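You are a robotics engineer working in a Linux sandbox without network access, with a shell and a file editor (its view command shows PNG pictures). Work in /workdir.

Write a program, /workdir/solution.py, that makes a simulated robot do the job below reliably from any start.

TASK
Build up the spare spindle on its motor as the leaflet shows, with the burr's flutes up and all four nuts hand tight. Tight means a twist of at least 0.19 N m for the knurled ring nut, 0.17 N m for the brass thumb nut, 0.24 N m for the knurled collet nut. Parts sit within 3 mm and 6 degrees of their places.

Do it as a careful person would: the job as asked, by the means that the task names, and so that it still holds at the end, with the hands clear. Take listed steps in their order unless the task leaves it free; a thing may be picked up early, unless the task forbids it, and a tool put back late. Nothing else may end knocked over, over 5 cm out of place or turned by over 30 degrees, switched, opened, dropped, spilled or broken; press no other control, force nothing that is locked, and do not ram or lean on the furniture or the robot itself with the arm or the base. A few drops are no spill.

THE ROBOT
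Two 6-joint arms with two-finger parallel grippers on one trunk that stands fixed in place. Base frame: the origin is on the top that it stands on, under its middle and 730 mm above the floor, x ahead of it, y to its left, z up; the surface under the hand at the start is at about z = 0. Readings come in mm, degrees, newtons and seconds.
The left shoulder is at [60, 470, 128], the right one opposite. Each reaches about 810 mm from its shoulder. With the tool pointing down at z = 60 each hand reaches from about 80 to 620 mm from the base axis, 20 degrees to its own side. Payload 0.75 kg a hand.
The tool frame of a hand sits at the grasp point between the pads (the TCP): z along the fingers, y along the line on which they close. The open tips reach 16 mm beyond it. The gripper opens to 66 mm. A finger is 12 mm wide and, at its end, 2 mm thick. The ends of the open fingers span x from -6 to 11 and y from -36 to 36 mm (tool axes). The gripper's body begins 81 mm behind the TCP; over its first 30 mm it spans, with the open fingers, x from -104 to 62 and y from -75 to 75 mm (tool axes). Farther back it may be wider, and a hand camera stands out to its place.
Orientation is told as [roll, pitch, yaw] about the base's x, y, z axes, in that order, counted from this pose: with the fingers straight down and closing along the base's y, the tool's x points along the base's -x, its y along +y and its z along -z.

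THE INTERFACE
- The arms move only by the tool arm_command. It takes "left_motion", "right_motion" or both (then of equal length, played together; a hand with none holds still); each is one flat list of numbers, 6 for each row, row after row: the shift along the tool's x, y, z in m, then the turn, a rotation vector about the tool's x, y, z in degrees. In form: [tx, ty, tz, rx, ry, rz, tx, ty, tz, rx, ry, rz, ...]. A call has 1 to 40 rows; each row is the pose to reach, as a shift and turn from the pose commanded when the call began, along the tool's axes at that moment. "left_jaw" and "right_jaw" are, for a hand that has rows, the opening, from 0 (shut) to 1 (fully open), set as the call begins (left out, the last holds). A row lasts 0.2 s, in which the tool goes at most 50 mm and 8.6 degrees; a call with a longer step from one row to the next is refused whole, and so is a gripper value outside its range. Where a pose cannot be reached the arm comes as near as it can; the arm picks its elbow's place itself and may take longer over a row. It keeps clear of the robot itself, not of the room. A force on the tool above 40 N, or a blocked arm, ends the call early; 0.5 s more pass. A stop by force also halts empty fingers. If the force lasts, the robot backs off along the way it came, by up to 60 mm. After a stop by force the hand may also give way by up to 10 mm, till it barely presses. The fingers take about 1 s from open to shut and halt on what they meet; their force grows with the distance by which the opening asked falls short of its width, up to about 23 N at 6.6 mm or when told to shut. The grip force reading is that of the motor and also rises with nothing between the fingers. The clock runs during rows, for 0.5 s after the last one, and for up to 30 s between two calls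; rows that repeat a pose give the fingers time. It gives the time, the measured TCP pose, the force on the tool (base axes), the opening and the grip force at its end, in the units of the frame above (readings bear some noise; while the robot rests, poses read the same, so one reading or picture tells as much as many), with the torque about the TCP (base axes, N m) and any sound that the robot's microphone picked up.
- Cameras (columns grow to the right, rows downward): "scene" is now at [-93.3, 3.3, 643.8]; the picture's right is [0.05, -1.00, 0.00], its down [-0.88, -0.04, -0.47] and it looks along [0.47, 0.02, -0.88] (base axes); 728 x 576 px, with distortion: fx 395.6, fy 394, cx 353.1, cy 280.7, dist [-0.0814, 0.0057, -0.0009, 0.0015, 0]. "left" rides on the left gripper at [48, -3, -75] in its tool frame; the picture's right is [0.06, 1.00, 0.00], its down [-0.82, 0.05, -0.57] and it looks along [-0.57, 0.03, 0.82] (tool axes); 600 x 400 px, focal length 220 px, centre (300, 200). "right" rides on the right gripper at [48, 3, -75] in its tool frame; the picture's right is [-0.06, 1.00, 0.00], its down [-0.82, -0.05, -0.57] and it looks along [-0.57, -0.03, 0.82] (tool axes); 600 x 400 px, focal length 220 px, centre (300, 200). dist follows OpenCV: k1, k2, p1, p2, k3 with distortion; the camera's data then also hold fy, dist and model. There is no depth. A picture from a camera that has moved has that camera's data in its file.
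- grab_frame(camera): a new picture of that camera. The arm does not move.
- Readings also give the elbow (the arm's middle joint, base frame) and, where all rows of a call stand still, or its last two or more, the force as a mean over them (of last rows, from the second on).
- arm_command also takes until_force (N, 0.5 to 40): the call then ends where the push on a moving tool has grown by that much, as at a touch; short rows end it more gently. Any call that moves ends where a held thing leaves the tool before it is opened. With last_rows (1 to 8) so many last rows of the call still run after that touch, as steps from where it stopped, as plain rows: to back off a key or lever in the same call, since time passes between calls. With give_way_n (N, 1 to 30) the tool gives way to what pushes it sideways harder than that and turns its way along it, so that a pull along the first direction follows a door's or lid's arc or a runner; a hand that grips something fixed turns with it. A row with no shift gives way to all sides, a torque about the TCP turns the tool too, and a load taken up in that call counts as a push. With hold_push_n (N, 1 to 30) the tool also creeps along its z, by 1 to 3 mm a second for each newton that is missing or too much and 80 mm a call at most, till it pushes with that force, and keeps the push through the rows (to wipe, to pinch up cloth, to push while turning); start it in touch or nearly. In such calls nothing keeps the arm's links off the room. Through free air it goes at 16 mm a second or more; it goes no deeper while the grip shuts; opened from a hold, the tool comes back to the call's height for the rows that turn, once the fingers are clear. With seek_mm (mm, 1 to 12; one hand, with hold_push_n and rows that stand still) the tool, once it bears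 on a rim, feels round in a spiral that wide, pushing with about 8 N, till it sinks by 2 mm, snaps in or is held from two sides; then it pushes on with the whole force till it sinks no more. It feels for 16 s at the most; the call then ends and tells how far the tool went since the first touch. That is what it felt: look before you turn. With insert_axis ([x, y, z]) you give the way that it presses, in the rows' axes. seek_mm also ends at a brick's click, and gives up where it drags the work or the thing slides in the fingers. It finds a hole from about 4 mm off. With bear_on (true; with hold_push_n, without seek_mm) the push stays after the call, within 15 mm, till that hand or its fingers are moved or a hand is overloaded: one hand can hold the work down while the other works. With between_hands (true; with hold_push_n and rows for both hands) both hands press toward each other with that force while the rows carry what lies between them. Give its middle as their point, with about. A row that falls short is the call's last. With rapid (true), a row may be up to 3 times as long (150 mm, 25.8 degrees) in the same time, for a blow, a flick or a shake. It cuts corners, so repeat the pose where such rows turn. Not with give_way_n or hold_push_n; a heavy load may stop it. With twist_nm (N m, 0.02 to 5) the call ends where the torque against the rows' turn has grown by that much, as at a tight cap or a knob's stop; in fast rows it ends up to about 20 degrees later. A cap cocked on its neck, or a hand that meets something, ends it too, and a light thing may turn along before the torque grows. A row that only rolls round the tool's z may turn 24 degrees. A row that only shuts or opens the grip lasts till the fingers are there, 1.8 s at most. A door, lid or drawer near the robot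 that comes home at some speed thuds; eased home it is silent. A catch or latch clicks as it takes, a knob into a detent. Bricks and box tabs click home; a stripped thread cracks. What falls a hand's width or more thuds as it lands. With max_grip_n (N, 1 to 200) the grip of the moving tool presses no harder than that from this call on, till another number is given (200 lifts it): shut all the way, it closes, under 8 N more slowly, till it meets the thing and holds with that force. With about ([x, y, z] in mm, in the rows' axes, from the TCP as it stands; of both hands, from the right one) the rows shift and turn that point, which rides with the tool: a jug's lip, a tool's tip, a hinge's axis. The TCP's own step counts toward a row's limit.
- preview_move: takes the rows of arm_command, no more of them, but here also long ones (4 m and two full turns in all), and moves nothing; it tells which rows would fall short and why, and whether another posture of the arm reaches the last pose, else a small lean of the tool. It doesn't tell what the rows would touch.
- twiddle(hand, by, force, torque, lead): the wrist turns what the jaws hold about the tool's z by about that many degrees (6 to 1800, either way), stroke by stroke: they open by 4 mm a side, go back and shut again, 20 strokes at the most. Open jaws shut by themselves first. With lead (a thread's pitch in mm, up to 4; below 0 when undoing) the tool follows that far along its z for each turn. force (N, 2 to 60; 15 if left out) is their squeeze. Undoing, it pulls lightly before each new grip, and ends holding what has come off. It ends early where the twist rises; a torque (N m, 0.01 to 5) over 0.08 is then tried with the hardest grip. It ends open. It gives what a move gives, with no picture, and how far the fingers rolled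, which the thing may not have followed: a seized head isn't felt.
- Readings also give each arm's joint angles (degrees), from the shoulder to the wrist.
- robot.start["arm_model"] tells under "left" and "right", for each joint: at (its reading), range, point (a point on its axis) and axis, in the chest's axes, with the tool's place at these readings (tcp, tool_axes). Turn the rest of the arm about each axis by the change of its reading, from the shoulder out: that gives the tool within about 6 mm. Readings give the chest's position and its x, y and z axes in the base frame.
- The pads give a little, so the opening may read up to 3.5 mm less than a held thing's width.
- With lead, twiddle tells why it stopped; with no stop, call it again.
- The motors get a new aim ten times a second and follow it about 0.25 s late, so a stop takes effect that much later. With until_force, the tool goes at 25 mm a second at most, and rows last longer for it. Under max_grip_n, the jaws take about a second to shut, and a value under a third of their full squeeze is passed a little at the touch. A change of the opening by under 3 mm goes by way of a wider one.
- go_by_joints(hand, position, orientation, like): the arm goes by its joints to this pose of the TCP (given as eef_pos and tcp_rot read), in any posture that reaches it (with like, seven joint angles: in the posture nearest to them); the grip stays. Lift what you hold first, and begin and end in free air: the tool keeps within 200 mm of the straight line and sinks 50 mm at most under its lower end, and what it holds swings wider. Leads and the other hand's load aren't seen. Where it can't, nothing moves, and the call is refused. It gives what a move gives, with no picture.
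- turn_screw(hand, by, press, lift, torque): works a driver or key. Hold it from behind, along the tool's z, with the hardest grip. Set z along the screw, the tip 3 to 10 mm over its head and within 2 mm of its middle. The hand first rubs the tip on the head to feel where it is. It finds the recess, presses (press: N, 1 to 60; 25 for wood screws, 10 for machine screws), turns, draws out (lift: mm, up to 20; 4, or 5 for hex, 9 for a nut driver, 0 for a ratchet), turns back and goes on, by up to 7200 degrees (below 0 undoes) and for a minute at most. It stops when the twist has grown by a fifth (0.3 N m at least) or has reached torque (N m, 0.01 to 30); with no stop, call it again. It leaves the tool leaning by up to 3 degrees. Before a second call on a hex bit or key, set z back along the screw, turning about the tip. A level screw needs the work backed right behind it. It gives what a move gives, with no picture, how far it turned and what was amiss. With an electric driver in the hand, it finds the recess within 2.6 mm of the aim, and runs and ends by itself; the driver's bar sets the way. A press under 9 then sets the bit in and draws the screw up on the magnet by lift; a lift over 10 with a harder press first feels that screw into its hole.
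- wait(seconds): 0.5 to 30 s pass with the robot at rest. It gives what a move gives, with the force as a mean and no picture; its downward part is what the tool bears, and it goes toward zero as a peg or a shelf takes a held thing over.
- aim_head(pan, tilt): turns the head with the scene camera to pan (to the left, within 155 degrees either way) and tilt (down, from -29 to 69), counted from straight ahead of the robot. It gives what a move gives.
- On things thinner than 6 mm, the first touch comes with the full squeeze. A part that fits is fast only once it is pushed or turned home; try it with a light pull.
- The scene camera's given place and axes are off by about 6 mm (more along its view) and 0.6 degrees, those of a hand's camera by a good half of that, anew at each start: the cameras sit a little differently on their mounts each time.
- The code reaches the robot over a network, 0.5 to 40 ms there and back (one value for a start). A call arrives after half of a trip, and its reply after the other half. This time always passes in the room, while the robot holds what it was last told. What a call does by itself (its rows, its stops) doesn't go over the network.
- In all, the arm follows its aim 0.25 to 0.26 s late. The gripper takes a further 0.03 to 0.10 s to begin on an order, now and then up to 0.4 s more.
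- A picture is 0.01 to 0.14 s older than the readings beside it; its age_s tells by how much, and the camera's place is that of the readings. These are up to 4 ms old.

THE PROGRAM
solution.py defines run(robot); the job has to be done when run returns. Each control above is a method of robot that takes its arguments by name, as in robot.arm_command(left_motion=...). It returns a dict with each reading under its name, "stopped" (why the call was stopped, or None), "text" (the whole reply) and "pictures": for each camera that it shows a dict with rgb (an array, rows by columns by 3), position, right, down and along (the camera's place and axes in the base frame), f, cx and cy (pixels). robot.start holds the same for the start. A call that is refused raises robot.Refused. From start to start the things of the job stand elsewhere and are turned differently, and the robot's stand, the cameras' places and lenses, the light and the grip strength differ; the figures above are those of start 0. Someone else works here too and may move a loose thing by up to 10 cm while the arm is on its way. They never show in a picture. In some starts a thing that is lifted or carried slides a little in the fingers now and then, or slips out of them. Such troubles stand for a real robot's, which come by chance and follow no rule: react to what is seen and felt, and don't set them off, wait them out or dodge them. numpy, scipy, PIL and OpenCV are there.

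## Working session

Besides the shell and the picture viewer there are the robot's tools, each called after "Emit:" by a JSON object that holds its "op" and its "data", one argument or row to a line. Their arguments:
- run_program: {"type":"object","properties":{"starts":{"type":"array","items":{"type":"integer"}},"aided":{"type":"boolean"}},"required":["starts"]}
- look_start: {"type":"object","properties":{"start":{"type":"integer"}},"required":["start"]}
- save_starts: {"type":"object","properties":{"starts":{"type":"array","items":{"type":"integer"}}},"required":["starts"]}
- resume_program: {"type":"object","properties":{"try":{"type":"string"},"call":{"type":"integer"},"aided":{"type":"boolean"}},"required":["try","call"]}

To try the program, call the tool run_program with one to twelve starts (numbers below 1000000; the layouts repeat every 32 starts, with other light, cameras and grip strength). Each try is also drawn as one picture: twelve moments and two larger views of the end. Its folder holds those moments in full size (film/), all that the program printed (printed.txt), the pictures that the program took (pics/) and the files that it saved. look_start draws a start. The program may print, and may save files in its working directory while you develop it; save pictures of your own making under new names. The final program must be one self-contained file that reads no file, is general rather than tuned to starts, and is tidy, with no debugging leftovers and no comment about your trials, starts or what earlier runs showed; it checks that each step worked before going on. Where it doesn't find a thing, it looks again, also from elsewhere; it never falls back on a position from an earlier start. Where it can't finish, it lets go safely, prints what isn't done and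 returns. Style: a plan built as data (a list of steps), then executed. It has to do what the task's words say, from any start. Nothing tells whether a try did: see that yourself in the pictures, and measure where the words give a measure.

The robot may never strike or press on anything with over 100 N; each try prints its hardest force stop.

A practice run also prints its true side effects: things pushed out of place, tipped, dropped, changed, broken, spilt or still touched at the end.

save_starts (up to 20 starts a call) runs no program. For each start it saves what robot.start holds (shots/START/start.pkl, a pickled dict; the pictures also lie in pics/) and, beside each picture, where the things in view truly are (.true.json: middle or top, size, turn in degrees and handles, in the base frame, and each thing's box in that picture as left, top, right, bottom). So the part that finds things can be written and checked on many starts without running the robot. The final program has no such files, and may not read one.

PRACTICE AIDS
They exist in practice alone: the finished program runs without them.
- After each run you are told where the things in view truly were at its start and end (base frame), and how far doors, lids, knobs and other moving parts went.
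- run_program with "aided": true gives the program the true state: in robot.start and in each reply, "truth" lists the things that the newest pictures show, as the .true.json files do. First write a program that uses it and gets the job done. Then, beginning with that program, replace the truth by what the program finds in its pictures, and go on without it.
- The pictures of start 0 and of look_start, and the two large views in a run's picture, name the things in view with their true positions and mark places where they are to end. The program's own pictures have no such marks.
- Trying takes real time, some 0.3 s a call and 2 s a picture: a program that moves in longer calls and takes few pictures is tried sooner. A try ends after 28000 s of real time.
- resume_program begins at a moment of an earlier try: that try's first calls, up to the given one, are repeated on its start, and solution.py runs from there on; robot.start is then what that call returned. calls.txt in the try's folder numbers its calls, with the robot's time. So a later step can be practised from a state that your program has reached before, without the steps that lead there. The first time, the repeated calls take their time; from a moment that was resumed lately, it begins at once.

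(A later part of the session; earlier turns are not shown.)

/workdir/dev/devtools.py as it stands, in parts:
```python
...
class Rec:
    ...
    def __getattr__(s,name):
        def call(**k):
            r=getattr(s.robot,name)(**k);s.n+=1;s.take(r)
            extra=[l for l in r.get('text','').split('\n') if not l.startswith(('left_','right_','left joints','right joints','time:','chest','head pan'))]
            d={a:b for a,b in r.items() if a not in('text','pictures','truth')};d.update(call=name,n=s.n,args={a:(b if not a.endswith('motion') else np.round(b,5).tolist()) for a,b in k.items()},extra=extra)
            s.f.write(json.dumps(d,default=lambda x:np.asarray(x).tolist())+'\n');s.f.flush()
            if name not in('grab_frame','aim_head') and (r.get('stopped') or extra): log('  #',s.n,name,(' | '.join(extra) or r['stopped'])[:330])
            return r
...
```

```bash
cd /workdir/runs; sed -i "s/log('  #',s.n,name,(' | '.join(extra) or r\['stopped'\])\[:330\])/'as much as was asked' in str(r.get('stopped')) and name=='arm_command' or log('  #',s.n,name,(' | '.join(extra) or r['stopped'])[:400])/" ../dev/devtools.py; grep -v 'as much as was' 011_start8/log.txt | cut -c9-170 | sed -n '/== end shield/,$p' | grep -v '^   down' | tail -32; echo; grep -v 'as much as was' 011_start27/log.txt | cut -c9-260 | grep -B3 -A1 '#'; echo;  grep -v 'as much as was' 011_start1/log.txt | cut -c9-170 | sed -n '/== end shield/,$p' | grep -E '==|held|after'
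```

```text
  at [ 1.52 -0.47  0.5   0.02  0.4   0.16]
  shut 45.7
   held [-0.57  0.02  0.32  0.11 -0.34 -0.  ] 0.75 foot [ -1.06  -0.65 230.79] 0.6 TRUE [ -1.  -1. 237.] tilt 1 yaw 91.0
   held [-0.11 -0.04  0.09 -0.04 -0.68  0.01] 0.72 foot [ -0.55   1.1  218.17] 0.2 TRUE [  0.   1. 224.] tilt 1 yaw 90.0
   held [ 0.02  0.01 -0.01 -0.03  0.22 -0.  ] 0.73 foot [ -1.1    2.29 221.79] 0.2 TRUE [ -1.   2. 228.] tilt 1 yaw 90.0
   held [ 0.08 -0.09 -0.01  0.05  0.23  0.03] 0.75 foot [  1.19  -3.15 223.57] 1.4 TRUE [  1.  -3. 229.] tilt 2 yaw 90.0
  # 182 arm_command left hand out of reach, approached as far as the arm can: row 1 (row 1: joint 5 at its end (1 is at the shoulder); short by 7.0 mm and 0.0 deg
  # 183 arm_command left hand out of reach, approached as far as the arm can: row 1 (row 1: joint 5 at its end (1 is at the shoulder); short by 6.0 mm and 1.0 deg
   held [-0.01 -0.06 -0.07  0.17  0.06  0.02] 0.74 foot [  0.48  -1.67 231.86] 2.1 TRUE [  3.  -3. 237.] tilt 4 yaw 89.0
  # 185 arm_command left hand out of reach, approached as far as the arm can: row 1 (row 1: joint 5 at its end (1 is at the shoulder); short by 36.0 mm and 1.0 de
  # 186 arm_command left hand out of reach, approached as far as the arm can: row 1 (row 1: joint 5 at its end (1 is at the shoulder); short by 4.0 mm and 1.0 deg
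   held [ 0.01 -0.03  0.08 -0.04 -0.05  0.01] 0.73 foot [  1.26  -0.54 217.84] 3.6 TRUE [  4.  -8. 240.] tilt 2 yaw 89.0
  # 188 arm_command left hand out of reach, approached as far as the arm can: row 1 (row 1: joint 5 at its end (1 is at the shoulder); short by 37.0 mm and 3.0 de
   held [-0.19 -0.04 -0.01  0.02  0.    0.01] 0.72 foot [  0.77  -2.19 235.31] 1.7 TRUE [  1.  -2. 242.] tilt 3 yaw 89.0
  # 190 arm_command left hand out of reach, approached as far as the arm can: row 1 (row 1: joint 5 at its end (1 is at the shoulder); short by 34.0 mm and 1.0 de
  # 191 arm_command left hand out of reach, approached as far as the arm can: row 1 (row 1: joint 5 at its end (1 is at the shoulder); short by 4.0 mm and 1.0 deg
   held [ 0.02 -0.06  0.04  0.02 -0.06  0.02] 0.74 foot [  2.43  -4.52 229.08] 2.1 TRUE [  3.  -4. 235.] tilt 3 yaw 89.0
  # 193 arm_command left hand out of reach, approached as far as the arm can: row 1 (row 1: joint 5 at its end (1 is at the shoulder); short by 44.0 mm and 2.0 de
   held [-0.1   0.01 -0.01 -0.23 -0.05 -0.01] 0.73 foot [  0.6   -0.05 224.7 ] 3.2 TRUE [  0.   0. 232.] tilt 4 yaw 89.0
  # 196 arm_command left hand out of reach, approached as far as the arm can: row 1 (row 1: joint 5 at its end (1 is at the shoulder); short by 40.0 mm and 1.0 de
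  after TRUE [  0.   0. 150.] tilt 0 yaw 93.0 310.1
== knurled ring nut call 197
  # 198 arm_command left hand out of reach, approached as far as the arm can: row 1 (row 1: joint 5 at its end (1 is at the shoulder); short by 44.0 mm and 1.0 de
  close left 0.55 [-0.76  1.5  -0.   -0.03 -0.01  0.  ] 0.3 TRUE [170. 178.   6.] tilt 0 yaw 16.0
  # 200 arm_command left hand out of reach, approached as far as the arm can: row 1 (row 1: joint 5 at its end (1 is at the shoulder); short by 41.0 mm and 5.0 de
  # 201 arm_command left hand out of reach, approached as far as the arm can: row 1 (row 1: joint 5 at its end (1 is at the shoulder); short by 46.0 mm and 6.0 de
  # 202 arm_command stops so far: 1 | stopped in row 37 (left hand): the arm was blocked (hand on something outside); the commanded pose is now the measured one
  # 203 arm_command stops so far: 2 | stopped in row 9 (left hand): the arm was blocked (hand on something outside); the commanded pose is now the measured one
  at [ 111.27 -201.01 -142.81   10.78   -1.77   25.69]
  # 204 arm_command stops so far: 2
  shut 36.3
  # 205 arm_command stops so far: 2

   held [  5.54  -0.01 -12.98   0.03 -54.62   0.03] 0.39 foot [-24.48 -25.6  104.12] 54.6 TRUE [-22. -26. 107.] tilt 43 yaw -55.0
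   down True [-46.56 -28.66 114.58] [-2.7, -11.9, -4.3] aim [ 4.12  1.46 -6.07] [-0.01 -0.45  0.09 -0.08 -0.18  0.18]
   held [  0.51   0.03  -0.55   0.06 -26.6    0.03] 0.45 foot [-45.18 -28.37 113.03] 25.8 TRUE [-43. -29. 114.] tilt 12 yaw -50.0
  # 84 arm_command right hand out of reach, approached as far as the arm can: row 1 (row 1: the arm can't take that pose from this posture; short by 0.0 mm and 4.0 degrees) | heard: thud
  after TRUE [28. 30. 97.] tilt 0 yaw -64.0 161.8
--
   held [0.   0.07 0.   0.12 0.03 0.05] 0.69 foot [  2.52  -2.29 245.52] 0.2 TRUE [  2.   0. 256.] tilt 1 yaw -90.0
   down True [  3.1   -3.66 250.81] [-6.3, 9.0, -6.6] aim [-15.24  -0.23  -0.5 ] [-2.   -2.    1.96  2.   -1.76 -0.72]
   held [-0.03 -0.08 -0.03 -0.11 -0.06 -0.04] 0.69 foot [  4.37  -4.23 251.26] 0.7 TRUE [  3.  -2. 262.] tilt 1 yaw -90.0
  # 118 arm_command left hand out of reach, approached as far as the arm can: row 1 (row 1: joint 5 at its end (1 is at the shoulder); short by 9.0 mm and 0.0 degrees)
   down True [  4.13  -5.79 248.93] [3.4, -5.3, -0.5] aim [-14.26   0.91  -0.18] [-2.   -2.    1.96  2.   -1.76 -0.72]
   held [-0.   -0.02 -0.02 -0.05 -0.02 -0.02] 0.68 foot [  4.39  -6.49 248.92] 1.0 TRUE [  3.  -4. 259.] tilt 2 yaw -90.0
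   down True [  3.72  -5.53 249.01] [-3.1, 4.4, -4.1] aim [-13.55  -2.73  -0.45] [-2.   -2.    1.96  2.   -1.76 -0.72]
   held [0.01 0.03 0.   0.05 0.02 0.02] 0.67 foot [  3.64  -6.   248.6 ] 1.0 TRUE [  2.  -4. 259.] tilt 1 yaw -90.0
  # 123 arm_command left hand out of reach, approached as far as the arm can: row 1 (row 1: joint 5 at its end (1 is at the shoulder); short by 6.0 mm and 0.0 degrees)
  # 125 arm_command left hand out of reach, approached as far as the arm can: row 1 (row 1: joint 5 at its end (1 is at the shoulder); short by 13.0 mm and 2.0 degrees)
  after TRUE [175. -26.  11.] tilt 180 yaw -152.0 210.8
== ball bearing call 126
  close left 0.75 [0.12 1.41 0.28 0.57 0.22 0.05] 0.61 TRUE [194.  44.   6.] tilt 0 yaw -116.0
  # 129 arm_command stops so far: 1, the hardest at 42 N | stopped in row 3 (left hand): the force on the tool passed its limit at 42 N (the readings are from after the stop); the commanded pose is now the measured one
  # 130 arm_command stops so far: 1, the hardest at 42 N
  # 131 arm_command stops so far: 1, the hardest at 42 N
  # 132 arm_command stops so far: 1, the hardest at 42 N
  at [-1.11 -1.66 -6.12 -1.1   0.64  0.93]
  # 133 arm_command stops so far: 1, the hardest at 42 N
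  shut 45.7
  # 134 arm_command stops so far: 1, the hardest at 42 N | stopped in row 5 (left hand): the held thing left the tool; the commanded pose is now the measured one
  # 135 arm_command stops so far: 1, the hardest at 42 N
   held [ 3.45 -0.27  7.67  0.34 25.08 -0.23] 0.26 foot [ -0.03   5.35 224.51] 25.1 TRUE [194.  34.   6.] tilt 0 yaw -96.0
  # 137 arm_command stops so far: 1, the hardest at 42 N
  # 138 arm_command stops so far: 1, the hardest at 42 N
  # 139 arm_command stops so far: 1, the hardest at 42 N
  # 140 arm_command stops so far: 1, the hardest at 42 N
   down True [  0.61  -1.29 202.45] [2.0, -2.7, -1.5] aim [-0.37  0.84  0.01] [ 0.08 -0.53 -0.34 -0.54  0.13  0.77]
   held [-2.22  0.02 -2.52  0.08 19.95 -0.24] 0.55 foot [ -2.66   6.72 204.9 ] 19.7 TRUE [194.  34.   6.] tilt 0 yaw -96.0
   down True [ -2.44   4.75 204.62] [0.7, -2.6, -0.7] aim [-0.2   1.62 -0.17] [ 0.08 -0.53 -0.34 -0.54  0.13  0.77]
   held [ 3.6  -0.03 -6.86  0.01 -3.48  0.03] 0.5 foot [ -4.5   11.35 205.47] 15.1 TRUE [194.  34.   6.] tilt 0 yaw -96.0
  # 145 arm_command stops so far: 1, the hardest at 42 N
   down True [  0.36  -5.33 205.03] [0.6, -1.6, 0.7] aim [0.2  2.21 0.09] [ 0.08 -0.53 -0.34 -0.54  0.13  0.77]
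   held [-3.08  0.28  6.68  0.03 23.93  0.79] 0.21 foot [  1.59  -4.18 209.69] 20.2 TRUE [194.  34.   6.] tilt 0 yaw -96.0
  # 148 arm_command stops so far: 1, the hardest at 42 N
   down True [  3.12  -4.05 215.58] [0.3, -0.6, -0.7] aim [ 1.75  2.08 -0.51] [ 0.08 -0.53 -0.34 -0.54  0.13  0.77]
   held [ 0.98  0.14  1.02 -0.03 17.12  0.35] 0.12 foot [  2.57  -1.09 215.01] 13.7 TRUE [194.  34.   6.] tilt 0 yaw -96.0
  # 151 arm_command stops so far: 1, the hardest at 42 N
   down True [  2.24   0.84 229.08] [-0.5, 1.3, -1.9] aim [ 3.05 -0.45 -5.04] [ 0.08 -0.53 -0.34 -0.54  0.13  0.77]
   held [ -2.32   0.03   9.8    0.03 -13.16   0.18] 0.21 foot [  5.87  -8.09 234.99] 19.1 TRUE [194.  34.   6.] tilt 0 yaw -96.0
  # 154 arm_command stops so far: 1, the hardest at 42 N
   down True [ -1.2    1.62 211.08] [-1.1, 5.5, -2.5] aim [ 3.25  0.68 -0.02] [ 0.08 -0.53 -0.34 -0.54  0.13  0.77]
   held [ 1.21 -0.36  9.51  0.4   0.08 -0.71] 0.21 foot [  1.96  -7.54 212.48] 5.1 TRUE [194.  34.   6.] tilt 0 yaw -96.0
   down True [  2.87  -7.27 208.56] [-0.5, 0.9, -1.5] aim [ 1.82  0.75 -0.26] [ 0.08 -0.53 -0.34 -0.54  0.13  0.77]
   held [-1.53  0.16 12.8  -0.29 -6.19  0.41] 0.23 foot [  7.82 -18.76 213.52] 13.3 TRUE [194.  34.   6.] tilt 0 yaw -96.0
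  # 159 arm_command stops so far: 1, the hardest at 42 N
   down True [  4.11  -0.8  133.45] [-0.5, 1.1, -0.8] aim [0.07 1.9  0.12] [ 0.08 -0.53 -0.34 -0.54  0.13  0.77]
   held [  2.71  -0.06  -9.51   0.6  -21.35  -0.11] 0.32 foot [  0.87   7.25 142.41] 23.8 TRUE [194.  34.   6.] tilt 0 yaw -96.0
  # 162 arm_command the left wrist leant on something, up to 17 N | stops so far: 1, the hardest at 42 N
  # 163 arm_command the left wrist leant on something, up to 30 N | stops so far: 2, the hardest at 42 N | stopped in row 7 (left hand): the arm was blocked (hand on something outside); the commanded pose is now the measured one
  after TRUE [194.  34.   6.] tilt 0 yaw -96.0 281.7
== brass spacer call 164
  # 165 arm_command the left wrist leant on something, up to 7 N | stops so far: 2, the hardest at 42 N
  close left 0.85 [ 1.81 -0.97  0.06  0.11 -0.39 -0.02] 0.72 TRUE [-153.  293.    8.] tilt 0 yaw 130.0
  # 167 arm_command left hand out of reach, approached as far as the arm can: row 4 (row 4: the arm would meet the robot's body; short by 10.0 mm and 0.0 degrees) | stops so far: 2, the hardest at 42 N
  # 168 arm_command stops so far: 2, the hardest at 42 N
  # 169 arm_command stops so far: 2, the hardest at 42 N
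  # 170 arm_command stops so far: 2, the hardest at 42 N
  at [-1.33 -1.57 -3.26  0.22 -0.15  0.09]
  # 171 arm_command stops so far: 2, the hardest at 42 N
  shut 33.3
  # 172 arm_command stops so far: 2, the hardest at 42 N
  # 173 arm_command stops so far: 2, the hardest at 42 N
   held [-0.35 -0.83 -0.61 -0.19 -0.29 -0.17] 0.6 foot [ -6.4   -2.42 229.9 ] 0.2 TRUE [ -5.  -1. 239.] tilt 1 yaw 35.0
  # 175 arm_command stops so far: 2, the hardest at 42 N
  # 176 arm_command stops so far: 2, the hardest at 42 N
   down True [ -0.65  -0.1  214.89] [0.4, 3.6, -1.3] aim [ 5.94 -0.95 -4.51] [ 0.97  0.14  1.03 -0.51 -1.22  1.12]
   held [ 0.18 -0.14 -0.47 -0.08  0.24  0.02] 0.65 foot [  0.89   0.53 215.99] 0.2 TRUE [  1.   2. 225.] tilt 1 yaw 34.0
   down True [  0.65   1.39 215.47] [-0.6, 3.9, -2.2] aim [ 5.84 -2.05 -4.41] [ 0.97  0.14  1.03 -0.51 -1.22  1.12]
   held [-0.09  0.05  1.17  0.11  2.79 -0.08] 0.74 foot [  1.18   1.67 215.1 ] 3.0 TRUE [  1.   3. 225.] tilt 1 yaw 34.0
  # 181 arm_command stops so far: 2, the hardest at 42 N
   down True [  1.15   1.57 215.31] [0.6, -2.8, 1.9] aim [ 3.78  1.33 -0.19] [ 0.97  0.14  1.03 -0.51 -1.22  1.12]
   held [-0.03 -0.    0.06  0.02  0.01 -0.03] 0.73 foot [  1.62   1.65 215.2 ] 0.2 TRUE [  1.   4. 225.] tilt 2 yaw 35.0
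  # 184 arm_command stops so far: 2, the hardest at 42 N
   down True [  4.5    4.07 159.98] [1.8, -5.5, -6.4] aim [ 1.2  -0.7  -0.05] [ 0.97  0.14  1.03 -0.51 -1.22  1.12]
   held [ 0.09 -0.01 -0.77 -0.13 -1.85  0.15] 0.74 foot [  4.67   4.33 161.01] 1.5 TRUE [  5.   6. 170.] tilt 2 yaw 35.0
   down True [  4.58   4.06 159.32] [-0.6, -0.7, -4.7] aim [ 1.6  -0.56 -0.24] [ 0.97  0.14  1.03 -0.51 -1.22  1.12]
   held [ 0.07 -0.08 -0.39 -0.11 -0.34  0.08] 0.75 foot [  4.64   4.63 159.6 ] 2.0 TRUE [  5.   6. 168.] tilt 2 yaw 35.0
  # 189 arm_command stops so far: 2, the hardest at 42 N
  # 190 arm_command stops so far: 2, the hardest at 42 N
  after TRUE [  5.   5. 102.] tilt 0 yaw 37.0 325.8
== ball bearing call 191
  # 192 arm_command stops so far: 2, the hardest at 42 N
  close left 0.0 [-0.97 -0.96  0.32 -0.3  -0.26 -0.04] 0.81 TRUE [275. 203.   6.] tilt 0 yaw 87.0
  # 194 arm_command stops so far: 2, the hardest at 42 N
  # 195 arm_command stops so far: 2, the hardest at 42 N
  # 196 arm_command stops so far: 2, the hardest at 42 N
  # 197 arm_command stops so far: 2, the hardest at 42 N
  at [ 1.13 -1.21  0.66  0.21 -0.12  0.3 ]
  # 198 arm_command stops so far: 2, the hardest at 42 N
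  shut 45.7
  # 199 arm_command stops so far: 2, the hardest at 42 N
  # 200 arm_command stops so far: 2, the hardest at 42 N
   held [-0.17 -1.03 -0.44  0.36 -0.5  -0.05] 0.66 foot [  3.51  -0.35 232.85] 0.8 TRUE [  3.   1. 239.] tilt 2 yaw 39.0
  # 202 arm_command stops so far: 2, the hardest at 42 N
  # 203 arm_command stops so far: 2, the hardest at 42 N
  # 204 arm_command stops so far: 2, the hardest at 42 N
  # 205 arm_command stops so far: 2, the hardest at 42 N
   down True [  0.67  -0.47 216.12] [0.7, -4.1, 1.5] aim [ 0.76  2.23 -0.08] [ 0.25 -0.19  0.   -0.12 -0.16  0.45]
   held [ 0.06 -0.12 -0.06 -0.43 -0.15  0.12] 0.7 foot [  0.93  -0.35 216.36] 0.6 TRUE [  1.   0. 222.] tilt 1 yaw 39.0
   down True [  0.66  -0.59 216.02] [0.7, -2.3, 2.0] aim [ 0.98  2.08 -0.77] [ 0.25 -0.19  0.   -0.12 -0.16  0.45]
   held [ 0.02 -0.   -0.06 -0.03  0.8   0.01] 0.7 foot [  0.96  -0.61 216.24] 0.5 TRUE [  1.   0. 222.] tilt 1 yaw 39.0
  # 210 arm_command stops so far: 2, the hardest at 42 N
   down True [  1.02  -0.98 216.11] [1.1, -4.2, 0.6] aim [ 0.4   2.45 -0.23] [ 0.25 -0.19  0.   -0.12 -0.16  0.45]
   held [ 0.03 -0.   -0.04 -0.07  0.26  0.02] 0.69 foot [  0.99  -0.96 216.3 ] 0.5 TRUE [  1.   0. 222.] tilt 1 yaw 39.0
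  # 213 arm_command stops so far: 2, the hardest at 42 N
   down True [  2.24  -0.57 218.61] [2.4, -6.1, 2.1] aim [ 0.48  2.08 -0.52] [ 0.25 -0.19  0.   -0.12 -0.16  0.45]
   held [ 0.03  0.01 -0.07 -0.02  0.09  0.01] 0.69 foot [  2.35  -0.63 219.02] 0.2 TRUE [  3.   0. 225.] tilt 1 yaw 39.0
  # 216 arm_command stops so far: 2, the hardest at 42 N
   down True [  0.16  -0.83 223.74] [1.2, -4.8, 2.3] aim [ 0.83  2.15 -0.1 ] [ 0.25 -0.19  0.   -0.12 -0.16  0.45]
   held [ 0.   -0.01  0.    0.03  0.07 -0.01] 0.69 foot [  0.19  -1.2  223.72] 0.2 TRUE [  0.   0. 230.] tilt 1 yaw 39.0
  # 219 arm_command stops so far: 2, the hardest at 42 N
   down True [  0.64  -0.85 225.99] [0.9, -3.3, -0.9] aim [ 1.13  2.73 -0.13] [ 0.25 -0.19  0.   -0.12 -0.16  0.45]
   held [ 0.01  0.03 -0.04 -0.06  0.01  0.02] 0.68 foot [  1.28  -1.   226.14] 0.4 TRUE [  1.   0. 232.] tilt 0 yaw 39.0
  # 222 arm_command stops so far: 2, the hardest at 42 N
   down True [  0.47  -0.94 232.59] [1.2, -4.4, 0.9] aim [ 0.9   0.64 -0.16] [ 0.25 -0.19  0.   -0.12 -0.16  0.45]
   held [-0.04 -0.02  0.02 -0.05 -0.02  0.01] 0.68 foot [  0.58  -1.32 232.83] 0.5 TRUE [  1.   0. 239.] tilt 0 yaw 39.0
  # 225 arm_command stops so far: 2, the hardest at 42 N
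   down True [  0.59   1.7  233.92] [-1.6, 7.0, -4.3] aim [ 0.71  0.6  -0.08] [ 0.25 -0.19  0.   -0.12 -0.16  0.45]
   held [ 0.01 -0.01 -0.    0.07  0.02 -0.02] 0.69 foot [  0.95   1.54 233.98] 0.4 TRUE [  1.   3. 240.] tilt 1 yaw 39.0
  # 228 arm_command stops so far: 2, the hardest at 42 N
  # 229 arm_command stops so far: 2, the hardest at 42 N
  # 230 arm_command stops so far: 2, the hardest at 42 N
  after TRUE [-118.  -32.   17.] tilt 147 yaw -142.0 370.8
== knurled ring nut call 231
  # 232 arm_command stops so far: 2, the hardest at 42 N
  # 233 arm_command stops so far: 2, the hardest at 42 N
  close right 0.88 [ 0.36 -0.17 -0.12 -0.01  0.06  0.01] 0.79 TRUE [ 141. -174.   18.] tilt 0 yaw 171.0
  # 235 arm_command stops so far: 2, the hardest at 42 N
  # 236 arm_command stops so far: 2, the hardest at 42 N
  # 237 arm_command stops so far: 2, the hardest at 42 N
  # 238 arm_command stops so far: 2, the hardest at 42 N
  at [-0.52  2.77 -1.23 -0.45  0.13 -3.04]
  # 239 arm_command stops so far: 2, the hardest at 42 N
  shut 38.9
  # 240 arm_command stops so far: 2, the hardest at 42 N
  # 241 arm_command stops so far: 2, the hardest at 42 N
   held [-0.98 -0.11 -0.87 -0.09 -2.21 -0.03] 0.76 foot [ -1.79  -9.38 239.85] 2.2 TRUE [ -2. -10. 246.] tilt 1 yaw -122.0
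  # 243 arm_command stops so far: 2, the hardest at 42 N
  # 244 arm_command stops so far: 2, the hardest at 42 N
  # 245 arm_command stops so far: 2, the hardest at 42 N
  # 246 arm_command stops so far: 2, the hardest at 42 N
   down True [ -2.07  -3.13 216.31] [-1.1, -3.8, -3.0] aim [ 2.83 -2.93 -1.58] [ 0.02  0.76 -0.4  -0.91  0.99  2.  ]
   held [ 0.02  0.14  0.11  0.07 -2.06  0.03] 0.76 foot [ -1.89  -2.51 216.21] 1.7 TRUE [ -2.  -3. 223.] tilt 0 yaw -122.0
   down True [ -2.06  -3.37 218.  ] [-1.6, -9.1, -4.7] aim [ 2.73 -2.43 -3.38] [ 0.02  0.76 -0.4  -0.91  0.99  2.  ]
   held [-0.09  0.    0.14  0.02 -0.8  -0.  ] 0.75 foot [ -1.9   -2.64 217.76] 2.6 TRUE [ -2.  -3. 225.] tilt 0 yaw -122.0
  # 251 arm_command stops so far: 2, the hardest at 42 N
   down True [ -0.67   0.66 217.45] [-2.1, -9.1, -3.6] aim [ 3.65 -1.68 -5.8 ] [ 0.02  0.76 -0.4  -0.91  0.99  2.  ]
   held [ 0.15  0.03 -0.25  0.16 -4.38 -0.01] 0.79 foot [ -0.55   1.46 217.55] 4.1 TRUE [ -1.   1. 224.] tilt 2 yaw -124.0
  # 254 arm_command stops so far: 2, the hardest at 42 N
   down True [ -2.18   1.3  214.48] [-1.0, -3.3, -1.8] aim [ 2.25 -3.42 -2.07] [ 0.02  0.76 -0.4  -0.91  0.99  2.  ]
   held [ 0.2  -0.   -0.46  0.71 -4.71 -0.01] 0.78 foot [ -2.01   2.13 214.66] 4.7 TRUE [ -2.   1. 222.] tilt 3 yaw -125.0
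   down True [ -2.38   0.89 218.07] [-2.4, -9.6, -5.5] aim [ 2.65 -2.12 -5.47] [ 0.02  0.76 -0.4  -0.91  0.99  2.  ]
   held [ 0.1   0.02 -0.21  0.46  0.07  0.06] 0.8 foot [ -2.23   0.97 217.98] 5.2 TRUE [ -2.   0. 225.] tilt 3 yaw -124.0
  # 259 arm_command stops so far: 2, the hardest at 42 N
   down True [-19.72 -98.31 144.47] [0.8, 5.5, 0.8] aim [-1.14 -1.12 -1.31] [ 0.02  0.76 -0.4  -0.91  0.99  2.  ]

== end shield call 64
   held [-0.76 -0.35  0.16  0.12 -0.07 -0.06] 0.73 foot [  2.49  -0.17 228.95] 1.1 TRUE [  3.  -1. 240.] tilt 1 yaw -90.0
   held [ 0.17  0.28 -0.07  0.01  0.24 -0.13] 0.68 foot [ 0.58 -0.05 94.06] 0.1 TRUE [  0.   0. 105.] tilt 0 yaw -90.0
  after TRUE [  0.   0. 105.] tilt 0 yaw -90.0 153.6
== ball bearing call 83
   held [-1.41 -0.31  0.28  0.44 -0.86 -0.4 ] 0.71 foot [  2.28   0.11 228.05] 0.4 TRUE [  2.   0. 234.] tilt 1 yaw -102.0
   held [ 0.16  0.03 -0.13 -0.11  0.05  0.09] 0.69 foot [  0.44  -0.43 115.84] 0.4 TRUE [  0.   0. 122.] tilt 1 yaw -102.0
  after TRUE [  0.   0. 122.] tilt 0 yaw -102.0 189.1
== brass spacer call 101
   held [-0.69 -0.31  1.16 -0.13 -0.93 -0.03] 0.66 foot [  0.81  -2.65 227.7 ] 0.8 TRUE [  0.  -2. 237.] tilt 1 yaw -87.0
   held [-0.06 -0.18  0.05 -0.35 -0.23  0.08] 0.69 foot [ -0.08   0.02 214.17] 0.4 TRUE [  0.   1. 223.] tilt 1 yaw -87.0
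   held [ 0.06 -0.04 -0.05 -0.41  0.32  0.1 ] 0.64 foot [  0.16  -0.36 211.79] 0.8 TRUE [  0.   0. 221.] tilt 1 yaw -87.0
   held [ 0.18  0.13 -0.12  0.02  0.62  0.  ] 0.76 foot [  0.68  -0.41 128.33] 0.5 TRUE [  0.   0. 137.] tilt 1 yaw -87.0
  after TRUE [  0.   0. 136.] tilt 0 yaw -87.0 219.7
== ball bearing call 123
   held [ 0.47 -0.5   0.06  0.02 -0.88  0.05] 0.7 foot [ -0.78  -4.27 226.06] 0.6 TRUE [ -1.  -4. 232.] tilt 1 yaw 3.0
   held [-0.07 -0.03  0.12  0.05 -0.24 -0.  ] 0.67 foot [ -0.3   -0.81 214.04] 0.1 TRUE [  0.  -1. 220.] tilt 1 yaw 4.0
   held [ 0.08 -0.02 -0.01  0.11  0.33  0.01] 0.62 foot [ -0.16  -1.29 207.4 ] 0.5 TRUE [  0.  -1. 213.] tilt 1 yaw 4.0
   held [ 0.1   0.03 -0.12  0.25  0.04  0.01] 0.8 foot [  0.03   0.34 148.48] 0.7 TRUE [  0.   0. 155.] tilt 0 yaw 4.0
   held [-0.02  0.   -0.04  0.13 -0.15  0.  ] 0.81 foot [  0.01   0.34 146.67] 0.8 TRUE [  0.   0. 153.] tilt 0 yaw 4.0
  after TRUE [  0.   0. 150.] tilt 0 yaw 4.0 253.1
== knurled ring nut call 147
   held [-0.53  0.1   1.53 -0.12 -1.84 -0.01] 0.73 foot [ -0.96  -0.93 212.29] 0.1 TRUE [ -1.  -2. 219.] tilt 2 yaw 29.0
   held [ 0.23 -0.23 -0.65  0.13 -1.92  0.05] 0.78 foot [ -0.27  -2.14 183.25] 2.9 TRUE [  0.  -2. 190.] tilt 4 yaw 28.0
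   held [ 0.13 -0.03 -0.13  0.12  0.27  0.02] 0.79 foot [ -0.18  -1.8  174.18] 3.9 TRUE [  0.  -1. 180.] tilt 5 yaw 28.0
   held [ 0.02  0.02 -0.13  0.08 -0.3   0.01] 0.79 foot [  0.04  -2.06 179.41] 3.3 TRUE [  0.  -2. 186.] tilt 4 yaw 28.0
   held [-0.01 -0.01 -0.14  0.11  0.21  0.01] 0.7 foot [ -2.13  -0.07 176.59] 2.9 TRUE [ -2.   0. 183.] tilt 4 yaw 28.0
   held [ 0.27 -0.03  0.09  0.18 -0.26  0.03] 0.76 foot [ -0.98  -0.23 164.34] 4.6 TRUE [ -1.   0. 171.] tilt 5 yaw 27.0
```

View /workdir/runs/011_start8/film.png

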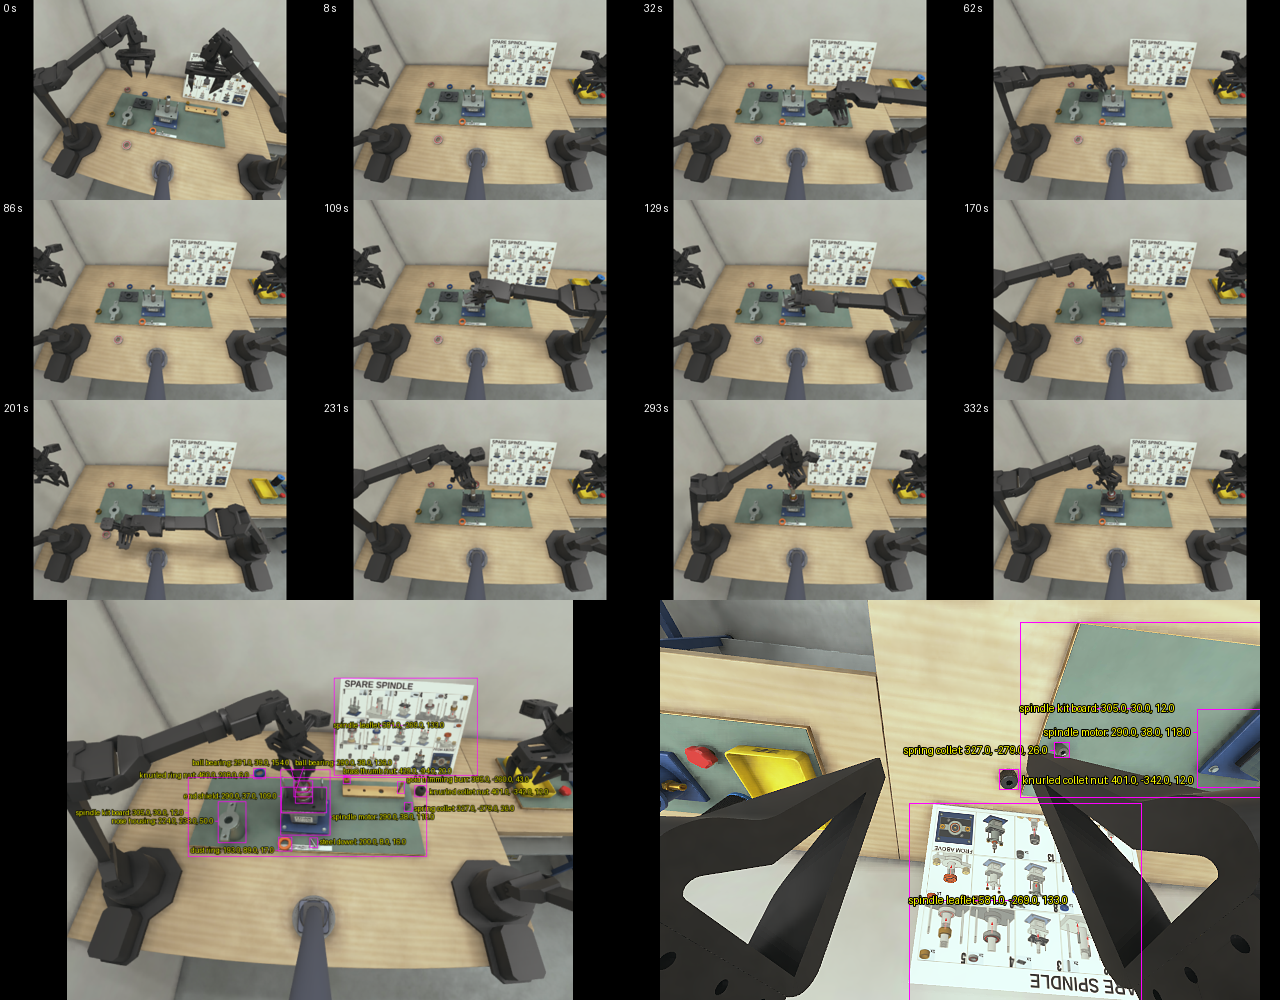

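```bash
cd /workdir; wc -l dev/*.py solution.py; nproc; free -g
```

```text
   98 dev/a_geom.py
  199 dev/b_shape.py
  160 dev/c_view.py
  293 dev/d_arm.py
   79 dev/devtools.py
  102 dev/e_parts.py
  105 dev/f_plan.py
   93 dev/g_find.py
  131 dev/h_grip.py
   57 dev/i_bench.py
   97 dev/j_work.py
   77 dev/kin0.py
   32 dev/plantest.py
   17 dev/replay.py
   51 dev/shapefit.py
    8 dev/truth.py
   26 solution.py
 1625 total
2
               total        used        free      shared  buff/cache   available
Mem:               3           0           3           0           0           3
Swap:              0           0           0
```

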